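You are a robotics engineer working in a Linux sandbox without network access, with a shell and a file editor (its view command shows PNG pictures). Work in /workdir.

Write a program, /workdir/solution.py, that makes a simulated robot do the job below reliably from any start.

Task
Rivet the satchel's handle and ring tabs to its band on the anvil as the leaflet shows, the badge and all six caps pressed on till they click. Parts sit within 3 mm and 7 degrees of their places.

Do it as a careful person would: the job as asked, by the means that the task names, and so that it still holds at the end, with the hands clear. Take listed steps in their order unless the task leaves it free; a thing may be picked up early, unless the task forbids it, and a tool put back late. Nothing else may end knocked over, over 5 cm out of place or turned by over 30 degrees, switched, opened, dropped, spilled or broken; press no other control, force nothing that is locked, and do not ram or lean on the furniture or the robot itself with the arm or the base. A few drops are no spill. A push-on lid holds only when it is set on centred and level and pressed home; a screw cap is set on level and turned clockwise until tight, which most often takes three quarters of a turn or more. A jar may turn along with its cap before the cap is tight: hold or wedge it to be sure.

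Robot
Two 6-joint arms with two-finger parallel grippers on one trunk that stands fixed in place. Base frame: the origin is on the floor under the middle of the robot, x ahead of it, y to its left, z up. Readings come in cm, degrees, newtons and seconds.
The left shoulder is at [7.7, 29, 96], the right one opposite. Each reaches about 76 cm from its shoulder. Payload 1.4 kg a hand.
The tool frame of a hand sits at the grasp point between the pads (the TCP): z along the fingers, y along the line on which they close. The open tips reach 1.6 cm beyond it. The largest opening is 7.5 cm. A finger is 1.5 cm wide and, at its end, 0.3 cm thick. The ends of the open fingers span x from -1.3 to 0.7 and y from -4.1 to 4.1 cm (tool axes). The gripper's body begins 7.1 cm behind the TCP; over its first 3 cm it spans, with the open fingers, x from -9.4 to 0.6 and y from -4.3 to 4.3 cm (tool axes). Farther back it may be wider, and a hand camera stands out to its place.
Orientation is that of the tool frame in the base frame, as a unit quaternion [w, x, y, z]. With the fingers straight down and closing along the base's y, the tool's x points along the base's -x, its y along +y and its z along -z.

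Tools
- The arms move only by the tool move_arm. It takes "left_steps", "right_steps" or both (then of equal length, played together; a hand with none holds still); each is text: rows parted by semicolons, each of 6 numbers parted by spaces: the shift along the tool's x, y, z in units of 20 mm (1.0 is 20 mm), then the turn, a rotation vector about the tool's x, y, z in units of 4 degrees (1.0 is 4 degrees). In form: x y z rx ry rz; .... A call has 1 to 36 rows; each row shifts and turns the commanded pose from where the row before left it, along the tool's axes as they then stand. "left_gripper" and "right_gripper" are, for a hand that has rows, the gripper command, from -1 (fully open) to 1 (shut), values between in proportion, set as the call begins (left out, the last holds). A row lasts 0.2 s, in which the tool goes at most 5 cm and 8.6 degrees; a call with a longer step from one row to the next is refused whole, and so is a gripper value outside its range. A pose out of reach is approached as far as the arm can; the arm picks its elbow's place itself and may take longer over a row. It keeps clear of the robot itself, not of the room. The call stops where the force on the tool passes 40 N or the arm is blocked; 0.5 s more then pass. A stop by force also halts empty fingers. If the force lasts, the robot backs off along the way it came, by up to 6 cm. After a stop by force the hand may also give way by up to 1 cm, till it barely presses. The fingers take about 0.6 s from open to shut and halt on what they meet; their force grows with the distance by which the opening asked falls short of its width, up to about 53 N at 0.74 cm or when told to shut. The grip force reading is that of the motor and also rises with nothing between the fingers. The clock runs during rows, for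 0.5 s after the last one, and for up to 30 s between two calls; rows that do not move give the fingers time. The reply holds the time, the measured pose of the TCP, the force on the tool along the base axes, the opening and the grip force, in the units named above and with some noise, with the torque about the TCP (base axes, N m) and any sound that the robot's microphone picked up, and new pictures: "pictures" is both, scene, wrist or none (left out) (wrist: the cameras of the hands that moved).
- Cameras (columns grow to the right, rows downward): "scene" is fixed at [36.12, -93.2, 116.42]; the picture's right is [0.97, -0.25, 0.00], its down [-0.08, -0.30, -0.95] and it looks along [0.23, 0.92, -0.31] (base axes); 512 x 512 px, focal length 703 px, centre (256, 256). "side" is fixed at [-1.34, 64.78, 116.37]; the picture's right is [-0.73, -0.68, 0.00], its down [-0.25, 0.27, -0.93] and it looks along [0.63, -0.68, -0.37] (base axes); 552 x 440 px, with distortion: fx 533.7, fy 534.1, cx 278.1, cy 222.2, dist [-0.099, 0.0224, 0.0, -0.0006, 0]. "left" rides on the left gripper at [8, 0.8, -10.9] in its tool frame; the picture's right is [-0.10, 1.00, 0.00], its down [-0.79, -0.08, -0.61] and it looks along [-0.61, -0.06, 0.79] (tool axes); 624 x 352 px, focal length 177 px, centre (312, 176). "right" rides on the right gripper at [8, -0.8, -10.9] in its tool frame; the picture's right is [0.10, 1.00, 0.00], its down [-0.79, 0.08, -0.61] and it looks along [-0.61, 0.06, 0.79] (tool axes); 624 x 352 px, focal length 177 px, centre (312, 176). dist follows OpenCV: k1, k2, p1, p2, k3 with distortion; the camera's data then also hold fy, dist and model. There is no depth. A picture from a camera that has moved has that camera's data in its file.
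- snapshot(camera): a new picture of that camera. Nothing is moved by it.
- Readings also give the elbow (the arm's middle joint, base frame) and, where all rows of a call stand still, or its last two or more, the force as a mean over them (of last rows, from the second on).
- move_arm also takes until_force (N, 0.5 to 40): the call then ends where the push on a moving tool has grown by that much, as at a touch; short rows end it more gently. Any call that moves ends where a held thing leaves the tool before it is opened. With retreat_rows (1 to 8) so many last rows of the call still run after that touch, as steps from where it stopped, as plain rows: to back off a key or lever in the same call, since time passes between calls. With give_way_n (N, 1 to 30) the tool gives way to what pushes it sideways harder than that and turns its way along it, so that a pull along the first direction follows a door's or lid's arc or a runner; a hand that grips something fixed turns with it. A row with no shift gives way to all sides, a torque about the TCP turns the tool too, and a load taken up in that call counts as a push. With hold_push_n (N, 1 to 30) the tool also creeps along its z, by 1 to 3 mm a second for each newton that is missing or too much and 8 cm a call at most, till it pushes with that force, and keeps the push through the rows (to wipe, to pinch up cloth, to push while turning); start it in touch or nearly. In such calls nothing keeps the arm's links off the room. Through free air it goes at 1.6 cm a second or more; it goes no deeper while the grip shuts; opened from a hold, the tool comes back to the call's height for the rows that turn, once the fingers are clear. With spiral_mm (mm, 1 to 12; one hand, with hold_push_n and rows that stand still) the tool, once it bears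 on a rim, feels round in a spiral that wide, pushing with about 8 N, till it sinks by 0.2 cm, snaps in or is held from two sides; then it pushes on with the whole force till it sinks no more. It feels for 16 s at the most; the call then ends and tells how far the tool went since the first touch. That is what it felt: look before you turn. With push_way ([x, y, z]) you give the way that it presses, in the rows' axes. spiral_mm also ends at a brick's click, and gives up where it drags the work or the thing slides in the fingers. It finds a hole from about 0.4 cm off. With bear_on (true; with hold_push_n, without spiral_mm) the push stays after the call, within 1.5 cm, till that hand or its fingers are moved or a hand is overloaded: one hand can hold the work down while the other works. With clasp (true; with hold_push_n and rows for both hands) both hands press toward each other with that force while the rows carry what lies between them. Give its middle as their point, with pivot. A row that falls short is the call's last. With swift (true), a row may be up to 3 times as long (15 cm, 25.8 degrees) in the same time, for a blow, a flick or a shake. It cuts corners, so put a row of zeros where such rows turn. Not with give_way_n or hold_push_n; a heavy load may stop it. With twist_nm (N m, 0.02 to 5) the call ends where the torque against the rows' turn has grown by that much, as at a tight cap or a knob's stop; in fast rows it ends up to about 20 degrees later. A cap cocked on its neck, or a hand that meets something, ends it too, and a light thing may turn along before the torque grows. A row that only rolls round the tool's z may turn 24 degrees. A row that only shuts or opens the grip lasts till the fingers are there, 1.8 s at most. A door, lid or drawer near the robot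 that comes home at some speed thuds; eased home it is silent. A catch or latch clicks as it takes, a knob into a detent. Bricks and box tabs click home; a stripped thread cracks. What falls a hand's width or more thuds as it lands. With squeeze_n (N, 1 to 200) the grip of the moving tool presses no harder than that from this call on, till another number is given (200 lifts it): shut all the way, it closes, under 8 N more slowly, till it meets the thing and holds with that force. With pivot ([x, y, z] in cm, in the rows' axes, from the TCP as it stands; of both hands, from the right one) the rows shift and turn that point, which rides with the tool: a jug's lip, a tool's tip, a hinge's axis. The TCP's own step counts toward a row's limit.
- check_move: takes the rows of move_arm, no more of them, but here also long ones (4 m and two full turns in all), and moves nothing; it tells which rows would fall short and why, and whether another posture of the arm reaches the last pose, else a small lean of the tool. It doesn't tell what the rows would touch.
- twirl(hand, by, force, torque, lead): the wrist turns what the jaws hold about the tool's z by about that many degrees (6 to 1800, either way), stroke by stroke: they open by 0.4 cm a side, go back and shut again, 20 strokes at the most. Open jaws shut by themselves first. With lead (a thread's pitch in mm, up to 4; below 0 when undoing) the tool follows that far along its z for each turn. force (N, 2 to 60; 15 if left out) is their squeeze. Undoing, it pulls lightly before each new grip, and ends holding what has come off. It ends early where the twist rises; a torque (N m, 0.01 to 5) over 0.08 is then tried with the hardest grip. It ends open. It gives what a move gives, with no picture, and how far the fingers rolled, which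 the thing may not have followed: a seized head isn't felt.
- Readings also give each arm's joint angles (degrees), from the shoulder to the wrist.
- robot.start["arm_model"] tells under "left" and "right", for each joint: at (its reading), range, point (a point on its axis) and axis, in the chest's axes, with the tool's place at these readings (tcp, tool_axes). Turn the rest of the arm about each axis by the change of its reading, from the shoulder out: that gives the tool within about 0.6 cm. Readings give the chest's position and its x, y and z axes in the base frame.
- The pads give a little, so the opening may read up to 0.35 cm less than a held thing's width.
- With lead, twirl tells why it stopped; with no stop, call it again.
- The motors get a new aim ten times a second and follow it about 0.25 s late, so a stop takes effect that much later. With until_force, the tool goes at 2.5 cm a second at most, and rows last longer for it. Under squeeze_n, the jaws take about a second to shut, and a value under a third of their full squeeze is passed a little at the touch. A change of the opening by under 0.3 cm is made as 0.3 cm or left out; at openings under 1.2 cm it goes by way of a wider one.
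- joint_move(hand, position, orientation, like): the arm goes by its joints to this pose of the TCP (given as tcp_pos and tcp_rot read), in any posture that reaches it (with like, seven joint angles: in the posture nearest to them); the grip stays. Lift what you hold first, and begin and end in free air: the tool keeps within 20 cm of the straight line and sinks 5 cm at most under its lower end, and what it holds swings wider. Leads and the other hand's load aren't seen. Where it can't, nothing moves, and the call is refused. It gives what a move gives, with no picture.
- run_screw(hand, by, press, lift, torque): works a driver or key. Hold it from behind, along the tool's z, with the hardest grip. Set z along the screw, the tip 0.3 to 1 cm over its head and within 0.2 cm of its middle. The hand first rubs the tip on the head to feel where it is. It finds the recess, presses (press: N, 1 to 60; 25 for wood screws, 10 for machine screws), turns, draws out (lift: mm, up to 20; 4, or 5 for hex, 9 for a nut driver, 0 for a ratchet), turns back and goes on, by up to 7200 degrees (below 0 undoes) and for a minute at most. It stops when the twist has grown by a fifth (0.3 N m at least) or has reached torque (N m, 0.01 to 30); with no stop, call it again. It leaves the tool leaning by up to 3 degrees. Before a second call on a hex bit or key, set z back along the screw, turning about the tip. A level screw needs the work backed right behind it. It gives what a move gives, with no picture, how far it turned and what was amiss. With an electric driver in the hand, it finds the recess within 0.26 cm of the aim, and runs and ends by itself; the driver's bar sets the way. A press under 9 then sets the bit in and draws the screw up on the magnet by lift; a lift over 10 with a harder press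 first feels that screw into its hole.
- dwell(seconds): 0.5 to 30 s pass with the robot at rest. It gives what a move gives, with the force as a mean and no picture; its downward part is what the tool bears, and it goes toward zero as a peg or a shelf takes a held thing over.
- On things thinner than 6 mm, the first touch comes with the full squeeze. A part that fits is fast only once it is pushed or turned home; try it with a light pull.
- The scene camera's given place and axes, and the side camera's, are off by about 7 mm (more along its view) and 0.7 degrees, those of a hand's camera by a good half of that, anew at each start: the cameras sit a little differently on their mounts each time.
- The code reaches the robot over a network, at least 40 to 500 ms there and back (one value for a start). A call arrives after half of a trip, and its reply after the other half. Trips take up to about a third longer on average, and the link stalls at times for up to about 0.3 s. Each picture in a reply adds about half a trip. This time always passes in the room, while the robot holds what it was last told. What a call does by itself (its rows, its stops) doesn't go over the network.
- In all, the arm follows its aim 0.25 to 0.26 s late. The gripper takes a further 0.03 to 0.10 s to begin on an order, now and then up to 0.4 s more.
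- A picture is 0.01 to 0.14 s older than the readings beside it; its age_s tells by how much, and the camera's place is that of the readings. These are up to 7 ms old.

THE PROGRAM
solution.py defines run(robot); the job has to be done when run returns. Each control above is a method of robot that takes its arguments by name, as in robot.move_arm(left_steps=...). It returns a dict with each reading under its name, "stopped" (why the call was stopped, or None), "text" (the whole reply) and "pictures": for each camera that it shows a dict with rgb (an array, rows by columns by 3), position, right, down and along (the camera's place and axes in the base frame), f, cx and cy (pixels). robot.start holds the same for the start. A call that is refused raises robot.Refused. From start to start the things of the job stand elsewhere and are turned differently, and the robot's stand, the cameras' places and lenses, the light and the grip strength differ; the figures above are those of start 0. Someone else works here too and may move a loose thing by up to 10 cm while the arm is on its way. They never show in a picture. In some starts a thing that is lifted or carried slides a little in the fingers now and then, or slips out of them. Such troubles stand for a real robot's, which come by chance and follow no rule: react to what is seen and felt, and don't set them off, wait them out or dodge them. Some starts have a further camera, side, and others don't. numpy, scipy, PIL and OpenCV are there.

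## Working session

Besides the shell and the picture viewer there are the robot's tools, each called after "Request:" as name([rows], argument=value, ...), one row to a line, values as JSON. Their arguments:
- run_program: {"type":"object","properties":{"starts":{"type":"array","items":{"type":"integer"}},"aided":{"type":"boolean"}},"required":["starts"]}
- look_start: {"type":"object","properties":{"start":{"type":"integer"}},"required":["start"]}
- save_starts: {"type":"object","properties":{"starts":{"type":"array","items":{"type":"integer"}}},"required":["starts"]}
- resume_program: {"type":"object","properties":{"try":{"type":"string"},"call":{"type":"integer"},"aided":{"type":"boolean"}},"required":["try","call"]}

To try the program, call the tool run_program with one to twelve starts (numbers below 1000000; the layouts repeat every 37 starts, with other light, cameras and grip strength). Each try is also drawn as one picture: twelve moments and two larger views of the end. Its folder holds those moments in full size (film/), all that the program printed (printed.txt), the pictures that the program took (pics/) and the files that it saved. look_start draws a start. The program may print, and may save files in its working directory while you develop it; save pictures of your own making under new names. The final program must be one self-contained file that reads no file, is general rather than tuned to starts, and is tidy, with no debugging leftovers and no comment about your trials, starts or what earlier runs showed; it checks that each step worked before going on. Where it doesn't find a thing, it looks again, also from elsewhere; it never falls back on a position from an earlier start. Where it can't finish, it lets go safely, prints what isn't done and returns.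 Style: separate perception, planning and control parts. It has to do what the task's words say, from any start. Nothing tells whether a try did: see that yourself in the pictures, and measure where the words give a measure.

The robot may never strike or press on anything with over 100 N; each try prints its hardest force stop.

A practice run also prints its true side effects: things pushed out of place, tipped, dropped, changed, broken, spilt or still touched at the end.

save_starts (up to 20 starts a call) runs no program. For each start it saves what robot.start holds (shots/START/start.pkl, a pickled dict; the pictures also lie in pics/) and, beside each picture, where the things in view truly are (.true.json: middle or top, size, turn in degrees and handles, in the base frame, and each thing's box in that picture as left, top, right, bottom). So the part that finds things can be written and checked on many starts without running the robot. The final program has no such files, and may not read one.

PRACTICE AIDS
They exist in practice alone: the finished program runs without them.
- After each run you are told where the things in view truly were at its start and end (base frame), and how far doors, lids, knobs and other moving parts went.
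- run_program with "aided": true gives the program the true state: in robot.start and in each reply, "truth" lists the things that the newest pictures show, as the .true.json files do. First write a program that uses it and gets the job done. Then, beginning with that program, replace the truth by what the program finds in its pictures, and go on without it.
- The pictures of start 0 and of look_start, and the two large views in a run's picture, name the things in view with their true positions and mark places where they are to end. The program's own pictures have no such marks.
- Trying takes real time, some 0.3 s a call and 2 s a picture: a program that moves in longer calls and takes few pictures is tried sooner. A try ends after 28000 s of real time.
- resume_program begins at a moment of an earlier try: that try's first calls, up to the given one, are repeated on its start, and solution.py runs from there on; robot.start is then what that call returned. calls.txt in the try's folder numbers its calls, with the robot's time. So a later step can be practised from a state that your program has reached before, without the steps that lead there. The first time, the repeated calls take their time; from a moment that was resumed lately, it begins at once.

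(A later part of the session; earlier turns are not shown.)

```bash
cd /workdir && cat src/26_survey.py src/25_scene.py src/24_scene.py src/22_parts.py
```

```text
# How many there are of each of the larger parts, and the levels on which to look for them,
# each with the thing that can hold a part there.
ON_TABLE, ON_BLOCK, ON_RACK = (0, None), (BLOCK_TOP, BLOCK), (RACK_TOP, RACK)
LARGE_PARTS = {BAND: (1, [ON_RACK, ON_TABLE, ON_BLOCK]), STRIP: (1, [ON_RACK, ON_TABLE, ON_BLOCK]),
               HANDLE: (1, [ON_TABLE]), BADGE: (1, [(STAND_TOP, STAND), ON_TABLE, (ANVIL_TOP + 0.45, BAND)]),
               TAB: (2, [ON_TABLE, ON_BLOCK])}

# The least sum of pattern score and outline match at which a thing counts as found.
MERITS = {ANVIL: 1.0, BLOCK: 1.2, BAND: 1.3, STRIP: 1.0, HANDLE: 1.0, BADGE: 1.3, TAB: 1.0}


def find_large(plan, shape, levels, scene):
    """The thing of this shape that the plan shows best, besides the known ones; None if there is none."""
    for level, holder in levels:
        stands = [body for body in scene.fixtures + scene.placed if body.shape is holder]
        if holder in (BLOCK, BAND) and not stands:
            continue
        known = [body for body in scene.standing(*scene.fixtures) if body.top > TABLE + level + 0.1]
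        merits = {}
        for score, guess in plan.search(shape, level, 12 if shape is TAB else 3, known, stands):
            if score < 0.2 or shape is BADGE and not plan.is_ours(guess[:3, 3]):
                continue
            if shape is BADGE and holder is not STAND:
                score, body = identify_badge(guess, plan.views, scene.bodies())
                merits[body], body.certainty = MERITS[BADGE] + score - 0.45, score
            elif shape is TAB:
                match, body = identify_tab(guess, plan.views, scene.bodies())
                merits[body] = score + match
                if match > 0.75:
                    break
            else:
                body = Body(shape, guess, FLAT)
                merits[body] = score + refine(body, plan.views, scene.bodies(), (4, 3, 2), 8 + shape.radius ** 2)
        print('  cand', shape.name, level, [(b.place[:2].round(), round(float(m), 2)) for b, m in merits.items() if m > 0.8])  #D
        if merits and max(merits.values()) > MERITS[shape]:
            return max(merits, key=merits.get)
        scene.hints += [body.place for body in merits if merits[body] > MERITS[shape] - 0.12]
    return None


def find_stand(body, views, scene):
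    """Adds the rack or stand on which a part was found, if it is not known yet."""
    shape, height, sides = {BADGE: (STAND, STAND_TOP, [0]), BAND: (RACK, RACK_TOP, [-3.25, 3.25])}[body.shape]
    if body.place[2] > TABLE + 1 and all(other.shape is not shape for other in scene.fixtures):
        stands = [Body(shape, body.pose @ pose((0, side, -height)), FLAT) for side in sides]
        scene.fixtures.append(max(stands, key=lambda stand: refine(stand, views, scene.bodies(), (4, 3, 2))))


def find_missing_parts(scene, plan):
    for shape, (_, levels) in LARGE_PARTS.items():
        for _ in range(scene.missing(shape)):
            for body in filter(None, [find_large(plan, shape, levels, scene)]):
                scene.loose.append(body)
                if shape in (BADGE, BAND):
                    find_stand(body, plan.views, scene)


def find_missing_rivets(scene, plan):
    missing = scene.missing(POST) + scene.missing(CAP)
    if missing:
        known = [body for body in (*scene.standing(), *scene.ghosts) if body.shape in ROUND]
        blockers = [body for body in scene.standing() if body.shape not in ROUND]
        scene.loose += find_rivets(plan, scene.supports(), blockers, known)[:missing]


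def calibrate_on(bodies, views, blockers, reaches, marks=(), spots=()):
    """Fits the eyes' errors, the views and the bodies together."""
    eyes = list({view.eye: 0 for view in views})
    for reach in reaches:
        outlines = [trace(view, body, reach, blockers, noise=1) for view in views for body in bodies
                    if body.shape.radius > 5 or view.shows(body.place) and view.scale(body.place) > 6]
        adjust([*spots, *outlines], [*bodies, *marks], views, eyes, tolerance=reach / 3)


def read_scene(views):
    """Calibrates the eyes on the views of a first survey, and finds the larger things on the table."""
    scene = Scene()
    for eye in {view.eye: 0 for view in views}:
        fit_fingers(eye, [view for view in views if view.eye is eye])
    marks, spots = calibrate_on_spots(views)
    scene.anvil = find_large(Plan(views, pose(TABLE * Z), (), 0.25, (22, -36), (76, 42)), ANVIL, [ON_TABLE], scene)
    if scene.anvil is None:
        raise Trouble("the anvil is not to be seen")
    scene.fixtures.append(scene.anvil)
    for view in views:
        view.eye.bench = scene.bench
        view.balance()
    calibrate_on([scene.anvil], views, [], (3, 2, 1.5), marks, spots)
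    plan = Plan(views, scene.bench, [scene.anvil])
    scene.fixtures += filter(None, [find_large(plan, BLOCK, [ON_TABLE], scene)])
    find_missing_parts(scene, plan)
    calibrate_on([body for body in scene.bodies() if body.shape.radius > 5 and body.shape is not RACK],
                 views, scene.bodies(), (2, 1.5), marks, spots)
    for body in scene.loose:
        refine(body, views, scene.bodies(), (2, 1.5))
    return scene


def recalibrate(scene, views):
    """Improves the eyes' errors with everything that has been found since the first survey."""
    bodies = [body for body in scene.bodies() if body.shape not in (RACK, STAND) and tilt_of(body.pose) < 5]
    for body in bodies:
        body.expect((1, 1, 0, 0, 0, 0 if body.shape in ROUND else 4))
    calibrate_on(bodies, views, scene.bodies(), (2, 1.5))


# How far a part that was put in its place may be from there: across, up and tilted.
LEEWAY = {POST: (0.25, 0.3, 8.5), CAP: (0.25, 0.2, 14), BADGE: (0.27, 0.15, 8), TAB: (0.25, 0.3, 7),
          STRIP: (0.5, 0.55, 8), BAND: (0.4, 0.45, 6), HANDLE: (0.4, 0.45, 6)}
YAW_LEEWAY = 4.5


def measure(body, home, views, blockers):
    """Fits the pose of a part that should be at home; tells whether it is there at all."""
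    tilt = {POST: 15, CAP: 10, BADGE: 10, TAB: 5}.get(body.shape, 3)
    spread = (0.3, 0.3, 0.1 if body.shape is POST else 0.3, tilt, tilt, 0 if body.shape in ROUND else tilt)
    match = refine_from([shifted(home, height * Z) for height in (0, 0.5, 1.0)], body, views, blockers, spread, 0.6)
    body.match = match  #D
    doubtful = body.shape is BADGE or body.shape is POST and not sits_well(body, home, [0 * Z])
    return match > (0.62 if body.shape is BADGE else 0.5 if doubtful else 0.33)


def sits_well(body, home, ends):
    """Whether a part is near enough to its home, also at these ends of it."""
    across, up, tilt = LEEWAY[body.shape]
    misses = apply(body.pose, ends) - apply(home, ends)
    return (norm(misses[:, :2]).max() < across and misses[:, 2].max() < up and tilt_of(body.pose) < tilt
            and (body.shape in ROUND or abs(twist_between(home, body.pose)[5]) < YAW_LEEWAY))


def measure_level(body, home, views, blockers):
    """Fits the pose of a part that is known to have the height and tilt of its home, if it shows well."""
    body.pose = levelled(body.pose, home)
    body.expect((0.2, 0.2, 0, 0, 0, 0 if body.shape in ROUND else 2))
    if refine(body, views, blockers, (2, 1.5)) < 0.35:
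        body.pose = body.guess


def measure_swivel(body, home, views, blockers):
    """Fits the pose of a part that is fast at the origin of its home; returns how far it is turned
    from that, or infinity if it is not to be seen."""
    starts = [home @ pose(turn=yaw * Z) for yaw in (0, -10, 10, -20, 20, -32, 32, -45, 45)]
    match = refine_from(starts, body, views, blockers, (0.1, 0.1, 0.1, 2, 2, 5), 0.8)
    body.match = match  #D
    return abs(twist_between(home, body.pose)[5]) if match > 0.33 else np.inf


def gleams(post, views):
    """Whether the upper half of a standing post is gold in all the views that show it well."""
    shaft = post.place + np.outer(np.linspace(0.65, 1.25, 5), Z)
    for view in views:
        if view.shows(shaft).all() and view.scale(post.place) > 8:
            asides = np.outer(np.linspace(-0.25, 0.25, 11), unit(np.cross(post.place - view.camera[:3, 3], Z)))
            print('  gleam %.2f' % view.values("gold", view.project(shaft + asides[:, None])).mean(1).max(), end='')  #D
            if view.values("gold", view.project(shaft + asides[:, None])).mean(1).max() < 0.2:
                return False
    return True


class Scene:
    """What is known to be where: fixtures, loose parts, and the parts already in their places."""

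    def __init__(self):
        self.anvil = None
        self.fixtures, self.loose, self.placed = [], [], []
        self.hints = []  # places where a missing part may be
        self.ghosts = {}  # small parts that a close look has not borne out, with their scores

    @property
    def bench(self):
        """The frame of the table: under the anvil's middle, x away from the front edge, y along the anvil."""
        return self.anvil.pose @ pose(turn=-90 * Z)

    def bodies(self, *excepted):
        return [body for body in self.fixtures + self.loose + self.placed if body not in excepted]

    def standing(self, *excepted):
        return [body for body in self.bodies(*excepted) if body.holder is None]

    def supports(self):
        """The things on which a small part may lie."""
        return [self.anvil] + [body for body in self.standing() if body.shape in (BLOCK, RACK, STRIP, BAND)]

    def top(self):
        """The height that nothing on the table reaches, also if a large part has gone astray."""
        return max(TABLE + (8 if self.lacks_tall() else 4), *(body.top for body in self.standing()))

    def lacks_tall(self):
        return any(self.missing(shape) for shape in (HANDLE, STRIP, BAND))

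    def count(self, *shapes):
        return sum(body.shape in shapes for body in self.loose + self.placed)

    def missing(self, shape):
        return max(LARGE_PARTS.get(shape, [len(POST_PLACES)])[0] - self.count(shape), 0)

    def complete(self):
        return not any(self.missing(shape) for shape in (*LARGE_PARTS, *ROUND))

    def doubtful(self):
        """The small parts that need a close look: a fallen badge, the caps, and all but the clear, upright posts."""
        return [body for body in self.loose if body.certainty < (
            0.8 if body.shape is POST and tilt_of(body.pose) < 35 and self.count(POST) <= len(POST_PLACES) else np.inf)]

    def forget(self, body):
        for bodies in (self.loose, self.placed):
            if body in bodies:
                bodies.remove(body)

    def on_anvil(self, along=0.0, height=0.0, yaw=0.0):
        return self.anvil.pose @ pose((along, 0, ANVIL_TOP + height), yaw * Z)


class Watch:
    """The views of one approach, fitted together with everything that they show."""

    def __init__(self, scene, unsure=()):
        self.scene, self.views, self.sightings = scene, [], []
        self.free = scene.standing(scene.anvil, *unsure)
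        for body in self.free:
            body.expect((0.12, 0.12, 0, 0, 0, 0 if body.shape in ROUND else 0.4))

    def add(self, view):
        blockers = self.scene.bodies()
        shown = [self.scene.anvil] + [
            body for body in self.free if body.holder is None and (
                body.shape.radius > 5 or view.shows(body.place) and view.scale(body.place) > 5.5)]
        self.views.append(view)
        for reach in (3, 2, 1.5):
            fresh = [trace(view, body, reach, blockers) for body in shown]
            fresh = [s for s in fresh if np.isfinite(s.noise).sum() > max(0.4 * len(s.points), 2)]
            shown = [sighting.body for sighting in fresh]
            seen = [body for body in self.free if any(s.body is body for s in self.sightings + fresh)]
            adjust(self.sightings + fresh, seen, self.views, tolerance=reach / 2.5)
        self.sightings += fresh
        for body in seen:
            if body not in self.scene.placed:
                body.pose = body.guess
        return view


def fit_fingers(eye, views):
    """Finds where the fingers are in the camera's axes, from their dark outlines."""
    fingers = Body(None, np.eye(4), [0.4] * 3 + [0.25] * 3)
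    fingers.holder = eye
    for reach in (10, 6, 3, 2, 1.5):
        sightings = []
        for view in views:
            view.clear = np.ones_like(view.clear)
            fingers.shape = Shape("fingers", [Piece(solid, DARK) for solid in finger_solids(view.opening)[:4]])
            sightings.append(trace(view, fingers, reach))
            sightings[-1].noise = np.where(sightings[-1].points[:, 2] > -3, sightings[-1].noise, np.inf)
        adjust(sightings, [fingers], tolerance=reach / 2.5)
    eye.grip = eye.grip @ fingers.pose
    for view in views:
        view.update()
        view.balance()


# The things of the job, each with its origin in the middle of its underside.
POST_PLACES = np.array([-12.1, -9.6, -7.5, 7.5, 9.6, 12.1])  # along the anvil
ANVIL_PLATE, ANVIL_TOP, BLOCK_TOP, RACK_TOP, STAND_TOP = 0.8, 2.6, 1.2, 2.0, 1.4
DIMPLE_DEPTH, POST_HEAD, POST_LENGTH, PIN_LENGTH = 0.2, 0.15, 1.55, 0.3
STRIP_THICKNESS, BAND_THICKNESS, FOOT_THICKNESS = 0.15, 0.3, 0.35
RING = 1.58  # from a tab's hole, which is its origin, to its ring

ANVIL = Shape("anvil", [
    Piece(prism(rectangle(14.87, 3.19, 0.1), 0, 0.6), DARK),
    Piece(prism(rectangle(14.09, 1.12), 0.6, 2.5)),
    Piece(prism(rectangle(14.09, 1.12, 0.15), 2.5), LIGHT, solid=False),
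    *(Piece(prism(circle(0.36, x, y), 0.9), LIGHT, solid=False) for x in (-13.6, 13.6) for y in (-2.2, 2.2))])
BLOCK = Shape("rivet block", [Piece(prism(rectangle(6, 8, 0.2), 0, BLOCK_TOP), RED)])
RACK = Shape("rack", [
    Piece(prism(rectangle(8.9, 6.5), 0, 0.55), RED),
    *(Piece(prism(rectangle(0.45, 6.2) + (x, 0), 0.55, RACK_TOP), ANY) for x in (-5.55, 5.55))])
STAND = Shape("badge stand", [
    Piece(prism(rectangle(2.41, 1.81), 0, 0.37), RED), Piece(prism(rectangle(0.6, 0.5), 0.37, STAND_TOP))])
STRIP = Shape("strip", [
    Piece(prism(rectangle(13.4, 1.39, 0.6), 0, STRIP_THICKNESS), ANY),
    *holes(POST_PLACES, 0.285, STRIP_THICKNESS, ANY)])
BAND = Shape("band", [
    Piece(prism(rectangle(14.2, 2.03, 1.05), 0, BAND_THICKNESS), TAN),
    *holes(POST_PLACES, 0.28, BAND_THICKNESS, DARK), *holes((-1.1, 1.1), 0.2, BAND_THICKNESS, DARK)])
BADGE = Shape("badge", [
    Piece(np.vstack([prism(circle(1, count=24) * (1.98, 0.89), 0, 0.38), prism(circle(1, count=24) * (1.7, 0.7), 0.55)])),
    Piece(prism(circle(1, count=4) * (1.33, 0.525), 0.56), DARK, solid=False),
    *(Piece(prism(circle(0.12, x, count=6), -PIN_LENGTH, 0)) for x in (-1.1, 1.1))])
# The badge's brass mirrors the band, so that its outline is of use only where nothing better shows.
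OUTLINED_BADGE = Shape("badge", [Piece(BADGE.pieces[0].corners, GOLD), *BADGE.pieces[1:]])
POST = Shape("post", [
    Piece(turned((0.53, 0), (0.53, POST_HEAD)), GOLD),
    Piece(turned((0.18, 0.05), (0.18, 1.36), (0.11, POST_LENGTH)), GOLD)])
CAP = Shape("cap", [Piece(turned((0.57, 0), (0.57, 0.65), (0.48, 0.8), (0.3, 0.89), (0.05, 0.93)), GOLD)])
ROUND, SMALL = (POST, CAP), (POST, CAP, BADGE)


def handle_pieces():
    run = np.linspace(-1, 1, 15)
    swell = np.cos(run * np.pi / 2)
    path = np.c_[6.26 * run + 0.49 * np.sin(run * np.pi), 4.46 * swell]
    feet = [Piece(prism(rectangle(2.49, 1.17, 0.6) + (x, 0), 0, FOOT_THICKNESS), BROWN) for x in (-8.09, 8.09)]
    return [*feet, *holes(POST_PLACES[1:5], 0.28, FOOT_THICKNESS, ANY), *tube(path, 0.475 + 0.385 * swell, BROWN)]


def tab_pieces():
    bow = np.radians(np.linspace(0, 180, 9))
    path = np.vstack([(1.33, 0.41), np.c_[1.33 * np.cos(bow), 1.53 + 1.3 * np.sin(bow)], (-1.33, 0.41)])
    ring = [Piece(apply(pose(RING * X, 90 * Z), piece.corners), GOLD) for piece in tube(path, [0.17] * 11, GOLD)]
    roll = Piece(apply(pose((RING, 0, 0.43), 90 * X), prism(circle(0.43), -1, 1)), BROWN)
    plate = Piece(prism(rectangle(1.26, 1.0, 0.4) + (0.34, 0), 0, FOOT_THICKNESS), BROWN)
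    return [plate, *holes([0], 0.28, FOOT_THICKNESS, ANY), roll, *ring]


TALL = HANDLE, TAB = Shape("handle", handle_pieces()), Shape("ring tab", tab_pieces())


CAMERA = Shape("camera", [Piece(list(itertools.product((1.0, 10.0), (-2.0, 2.0), (-10.4, -13.6))))])  # with its bracket


@functools.cache
def gripper(opening, with_camera=True):
    """The gripper in the tool frame."""
    body = list(itertools.product((-9.4, 1.0), (-4.6, 4.6), (-7.1, -16)))
    return Shape("gripper", [Piece(corners) for corners in finger_solids(opening) + [body]] + CAMERA.pieces * with_camera)


def filled(hand):
    """A gripper with the room between its fingers counted as part of it."""
    *fingers, body, camera = hand.pieces
    return Shape(hand.name, [Piece(np.vstack([a.corners, b.corners])) for a, b in zip(fingers[::2], fingers[1::2])]
                 + [body, camera])


LOOKING = 5.0  # the opening of a hand that only looks
LOOKING_HAND = filled(gripper(LOOKING))
```

```bash
cd /workdir && cat src/21_shapes.py; cat dev/harness.py
```

```text
# A look names a channel, whether it is high (1), low (-1) or just different (0) inside an
# outline, and whether stitches run beside that.
Look = collections.namedtuple("Look", "channel sign stitched", defaults=[False])
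LIGHT, DARK, GOLD, RED, ANY = Look("grey", 1), Look("grey", -1), Look("brass", 1), Look("red", 1), Look("rgb", 0)
BROWN, TAN = Look("grey", -1, True), Look("red", 1, True)


class Piece:
    """A convex piece of a shape; one with no look only hides things."""

    def __init__(self, corners, look=None, solid=True):
        self.corners, self.look = np.array(corners, float), look
        self.planes = np.unique(ConvexHull(self.corners).equations.round(6), axis=0) if solid else None

    def crossed(self, origin, points, margin):
        """How far along each sight line (1 is at the point) it enters the piece; inf if never."""
        gap = -(self.planes[:, :3] @ origin + self.planes[:, 3] - margin)
        rate = (points - origin) @ self.planes[:, :3].T
        share = gap / np.where(abs(rate) < 1e-9, 1e-9, rate)
        enter = np.where(rate <= -1e-9, share, 0).max(1)
        return np.where(enter < np.where(rate > -1e-9, share, np.inf).min(1), enter, np.inf)


def prism(outline, *levels):
    return np.vstack([np.c_[outline, np.full(len(outline), level)] for level in levels])


def circle(radius, x=0.0, y=0.0, count=16):
    angles = np.arange(count) * 2 * np.pi / count
    return np.c_[np.cos(angles), np.sin(angles)] * radius + [x, y]


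def rectangle(half_length, half_width, corner=0.0):
    signs = np.array([(1, 1), (-1, 1), (-1, -1), (1, -1)])
    centres = signs * [half_length - corner, half_width - corner]
    return np.vstack([circle(corner, *centre, count=16 if corner else 1) for centre in centres])


def turned(*profile):
    """The corners of a round piece, from (radius, height) pairs."""
    return np.vstack([prism(circle(radius), level) for radius, level in profile])


def outer_frame(view, body):
    return view.fingers @ body.pose if body.holder is view.eye else body.pose


def hidden_from(origin, points, bodies, margin=0.0):
    """Which of the points lie behind one of these standing bodies, as seen from the origin."""
    return np.any([np.zeros(len(points), bool),
                   *(body.shape.hides(body.pose, origin, points, margin) for body in bodies)], 0)


def hidden(view, points, blockers, margin=0.0):
    """Which of the points lie behind one of the bodies."""
    result, origin = np.zeros(len(points), bool), view.camera[:3, 3]
    for blocker in blockers:
        if blocker.holder in (None, view.eye):
            result |= blocker.shape.hides(outer_frame(view, blocker), origin, points, margin)
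    return result


def outline_samples(view, body, blockers=(), spacing=2.0):
    """Yields each look with the visible points of its outlines, their pixels and outward normals."""
    placed = outer_frame(view, body)
    to_camera = inverse(view.camera) @ placed
    origin = inverse(to_camera)[:3, 3]
    margin = 1.0 / view.scale(placed[:3, 3])
    blockers = [blocker for blocker in blockers if blocker is not body]
    for piece in body.shape.pieces:
        corners = np.maximum(piece.corners, (-np.inf, -np.inf, body.sunk))
        seen = apply(to_camera, corners)
        if piece.look is None or seen[:, 2].min() < 1.5:
            continue
        order = hull(view.pixels(seen))
        corners, seen = corners[order], seen[order]
        sides = np.roll(view.pixels(seen), -1, 0) - view.pixels(seen)
        lengths = np.maximum(norm(sides), 1e-6)
        count = int(np.clip(lengths.sum() / spacing, 10, 700))
        run = (np.arange(count) + 0.5) / count * lengths.sum()
        side = np.searchsorted(np.cumsum(lengths), run)
        after = (side + 1) % len(corners)
        share = 1 - (np.cumsum(lengths)[side] - run) / lengths[side]
        share = share * seen[side, 2] / (share * seen[side, 2] + (1 - share) * seen[after, 2])
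        points = corners[side] + share[:, None] * (corners[after] - corners[side])
        normals = unit(sides[side])[:, ::-1] * [1, -1]
        pixels = view.pixels(apply(to_camera, points))
        keep = np.all([sample(view.clear, pixels + step * normals, cv2.INTER_NEAREST) for step in (-2, 2)], 0)
        if piece.look == GOLD and norm(placed[:3, 3] - view.fingers[:3, 3]) < 6:
            hand = Body(gripper(round(view.opening, 1), False), view.fingers)
            beside = (pixels + step * normals for step in (-0.5, 1.8))
            depths = apply(to_camera, points)[:, 2:] + 0.3
            keep = ~np.any([hidden(view, view.camera[:3, 3] + view.rays(spots) * depths, [hand], 0.03)
                            for spots in beside], 0)
        for other in body.shape.solids:
            if other is not piece and keep.any():
                if other.look == piece.look and piece.planes is not None:
                    keep &= np.isinf(other.crossed(origin, points, 0.5 * margin))
                else:
                    keep &= other.crossed(origin, points, -0.02) > 0.995
        if keep.any():
            nearer = points + 0.4 * unit(origin - points)
            keep &= ~hidden(view, apply(placed, nearer), blockers, min(margin, 0.12))
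        if keep.any():
            yield piece.look, points[keep], pixels[keep], normals[keep]


def contrast(look, inside, outside):
    """How strongly pairs of samples of a channel show an outline with this look."""
    return np.maximum(look.sign * (inside - outside), 0) if look.sign else norm(inside - outside) / np.sqrt(3)


def trace(view, body, reach=2.0, blockers=(), noise=0.6):
    """Finds the body's outlines within about reach pixels of where its pose puts them."""
    steps = np.arange(-np.ceil(reach + 2.5), np.ceil(reach + 2.5) + 0.1, 0.5)
    found = [(np.zeros((0, 3)), np.zeros((0, 2)), np.zeros((0, 2)), np.zeros(0))]
    for look, points, pixels, normals in outline_samples(view, body, blockers):
        spots = pixels[:, None] + steps[:, None] * normals[:, None]
        sideways = normals[:, None, ::-1] * [0.7, -0.7]
        profile = sum(view.values(look.channel, spots + k * sideways, look.stitched) for k in (-1, 0, 1)) / 3
        change = contrast(look, profile[:, :-3], profile[:, 3:])
        offsets = (steps[:-3] + steps[3:]) / 2
        peak = np.argmax(change * np.exp(-0.5 * (offsets / reach) ** 2) * (abs(offsets) <= reach + 0.5), 1)
        near = abs(offsets - offsets[peak, None]) <= 1.6
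        strength = np.max(change * near, 1) + 1e-6
        weight = np.maximum(change - 0.5 * strength[:, None], 0) * near + 1e-9
        shift = weight @ offsets / weight.sum(1)
        found.append((points, normals, pixels + shift[:, None] * normals,
                      np.where(strength > 0.04, noise * np.hypot(1, 0.08 / strength), np.inf)))
    return Sighting(view, body, *map(np.concatenate, zip(*found)))


def match_of(sightings, fewest=8):
    """The share of the outlines that was found where the body's pose puts them; less if too few points show."""
    return sum(sighting.hits().sum() for sighting in sightings) / max(sum(len(s.points) for s in sightings), fewest)


def belies(view, body, blockers, enough):
    """Whether a view should show enough points of the body's outlines, and most are not there."""
    sighting = trace(view, body, 1.5, blockers)
    print('  belies', len(sighting.points), '%.2f' % match_of([sighting]))  #D
    return len(sighting.points) > enough and match_of([sighting]) < 0.4


def least_match(sightings, body):
    """As match_of, but of the outlines that fix the body along its x or its y, whichever do worse."""
    weights = np.vstack([(sighting.linearise()[2][:, :3] @ body.pose[:3, :2]) ** 2 for sighting in sightings])
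    hits = np.concatenate([sighting.hits() for sighting in sightings])
    return np.min(hits @ weights / np.maximum(weights.sum(0), 1e-9))


def edge_points(corners, spacing=0.3):
    """Points along the edges of a convex piece."""
    solid = ConvexHull(corners)
    points = [corners[solid.vertices]]
    for face, (triangle, neighbours) in enumerate(zip(solid.simplices, solid.neighbors)):
        for opposite, other in enumerate(neighbours):
            if face < other and solid.equations[face, :3] @ solid.equations[other, :3] < 0.999:
                start, end = corners[np.delete(triangle, opposite)]
                points.append(np.linspace(start, end, int(norm(end - start) / spacing) + 2)[1:-1])
    points = np.vstack(points)
    return points[np.unique((points / (0.7 * spacing)).round(), axis=0, return_index=True)[1]]


class Shape:
    """The convex pieces of a kind of thing, in its own frame."""

    def __init__(self, name, pieces):
        self.name, self.pieces = name, pieces
        self.solids = [piece for piece in pieces if piece.planes is not None]
        self.corners = np.vstack([piece.corners for piece in pieces])
        self.outermost = self.corners[ConvexHull(self.corners).vertices]
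        self.middle = (self.corners.min(0) + self.corners.max(0)) / 2
        self.radius = norm(self.corners - self.middle).max()
        self.edges = np.vstack([edge_points(piece.corners) for piece in self.solids])

    def hides(self, placed, origin, points, margin):
        """Which of the points lie behind the shape at this pose, as seen from the origin."""
        start, ends = apply(inverse(placed), origin), apply(inverse(placed), points)
        if norm(np.cross(unit(ends - start), self.middle - start)).min() > self.radius + margin:
            return np.zeros(len(points), bool)
        return np.any([piece.crossed(start, ends, margin) < 1 for piece in self.solids], 0)

    def distance(self, points):
        """Roughly how far the nearest of the points is from the shape; below zero inside it."""
        points = points[np.all((points > self.corners.min(0) - 1.5) & (points < self.corners.max(0) + 1.5), 1)]
        return min((points @ piece.planes[:, :3].T + piece.planes[:, 3]).max(1).min(initial=1.5)
                   for piece in self.solids)


def resting(shape, turn):
    """The pose at which a shape that is turned like this has its middle over the origin and touches its level."""
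    corners = apply(turn, shape.outermost)
    return shifted(turn, -np.r_[apply(turn, shape.middle)[:2], corners[:, 2].min()])


def holes(places, radius, level, look):
    return [Piece(prism(circle(radius, x), level), look, solid=False) for x in places]


def tube(path, radii, look):
    """A bent tube along a path in the x-z plane."""
    normals = unit(np.gradient(path, axis=0, edge_order=2)) @ [[0, 0, 1], [-1, 0, 0]]
    rings = [(x, 0, z) + circle(radius, count=12) @ [Y, normal]
             for (x, z), normal, radius in zip(path, normals, radii)]
    return [Piece(np.vstack(pair), look) for pair in zip(rings, rings[1:])]

# ---- dev harness ----
import pickle as _pk, os as _os, time as _time, traceback as _tb, glob as _glob
np.set_printoptions(precision=2,suppress=True,linewidth=200)
LIMIT=1400
class Recorder:
    cut=0
    def __init__(s, robot, n0=0):
        s.r = robot; s.start = robot.start; s.Refused = robot.Refused; s.n=n0
    def __getattr__(s, name):
        if name.startswith('__'): raise AttributeError(name)
        f = getattr(s.r, name)
        def call(**k):
            s.n+=1
            if not s.cut and (s.n==LIMIT or _time.time()-T0>5400): s.cut=1; raise RuntimeError('call limit')
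            o = f(**k)
            with open('log.txt','a') as g: _b.print('##',s.n,name,{a:b for a,b in k.items() if 'steps' not in a},'\n'+o['text'],file=g)
            for l in o['text'].split('\n'):
                if l.startswith('heard'): print('    HEARD',l,'call',s.n)
            return o
        return call
def _shapes(): return {k:v for k,v in globals().items() if isinstance(v,Shape) and k.isupper()}
class _P(_pk.Pickler):
    def persistent_id(s,o):
        if isinstance(o,Shape):
            for k,v in _shapes().items():
                if v is o: return ('shape',k)
        if isinstance(o,type) and globals().get(o.__name__) is o and o.__module__==Eye.__module__: return ('class',o.__name__)
        if isinstance(o,Recorder): return ('robot',)
        if isinstance(o,np.ndarray) and o.shape[:2]==(352,624):
            if o.dtype!=np.uint8: return ('none',)
            return ('png',id(o),cv2.imencode('.png',o)[1].tobytes())
        if isinstance(o,np.ndarray) and o.size>300000: return ('none',)
def dump(obj,f): _P(open(f,'wb')).dump(obj)
def load(f,robot=None):
    class U(_pk.Unpickler):
        def persistent_load(s,p):
            if p[0] in('shape','class'): return globals()[p[1]]
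            if p[0]=='png': return cv2.imdecode(np.frombuffer(p[2],np.uint8),-1)
            return robot if p[0]=='robot' else None
    return U(open(f,'rb')).load()

def resume(robot,f):
    robot=Recorder(robot); S=load('/workdir/runs/'+f,robot); robot.n=S['n']; return robot,S
def reaching(arm,place,tilt,roll=0): return pointing(place,heading(np.asarray(place)-arm.kinematics.base),tilt)@pose(turn=roll*Z)
def tips(F,x=0.0,h=0.0): return F@pose((-x,0,-(FINGER_END-h)))
def said(a): return [l for l in a.reply['text'].split('\n') if not l.startswith(('left','right','chest','time','stops so')) or 'reach' in l]
import builtins as _b
def dprint(*a,**k):
    with open('dev.txt','a') as f: _b.print(*a,file=f,**k)

def keep(view,hands):
    VV[:]=[view]; _os.makedirs('v',exist_ok=True)
    dump(dict(v=view,sc=hands.scene,held=hands.held,truth=hands.arm.reply.get('truth')),'v/%04d.pkl'%hands.arm.robot.n)
cv2.setNumThreads(1)
```

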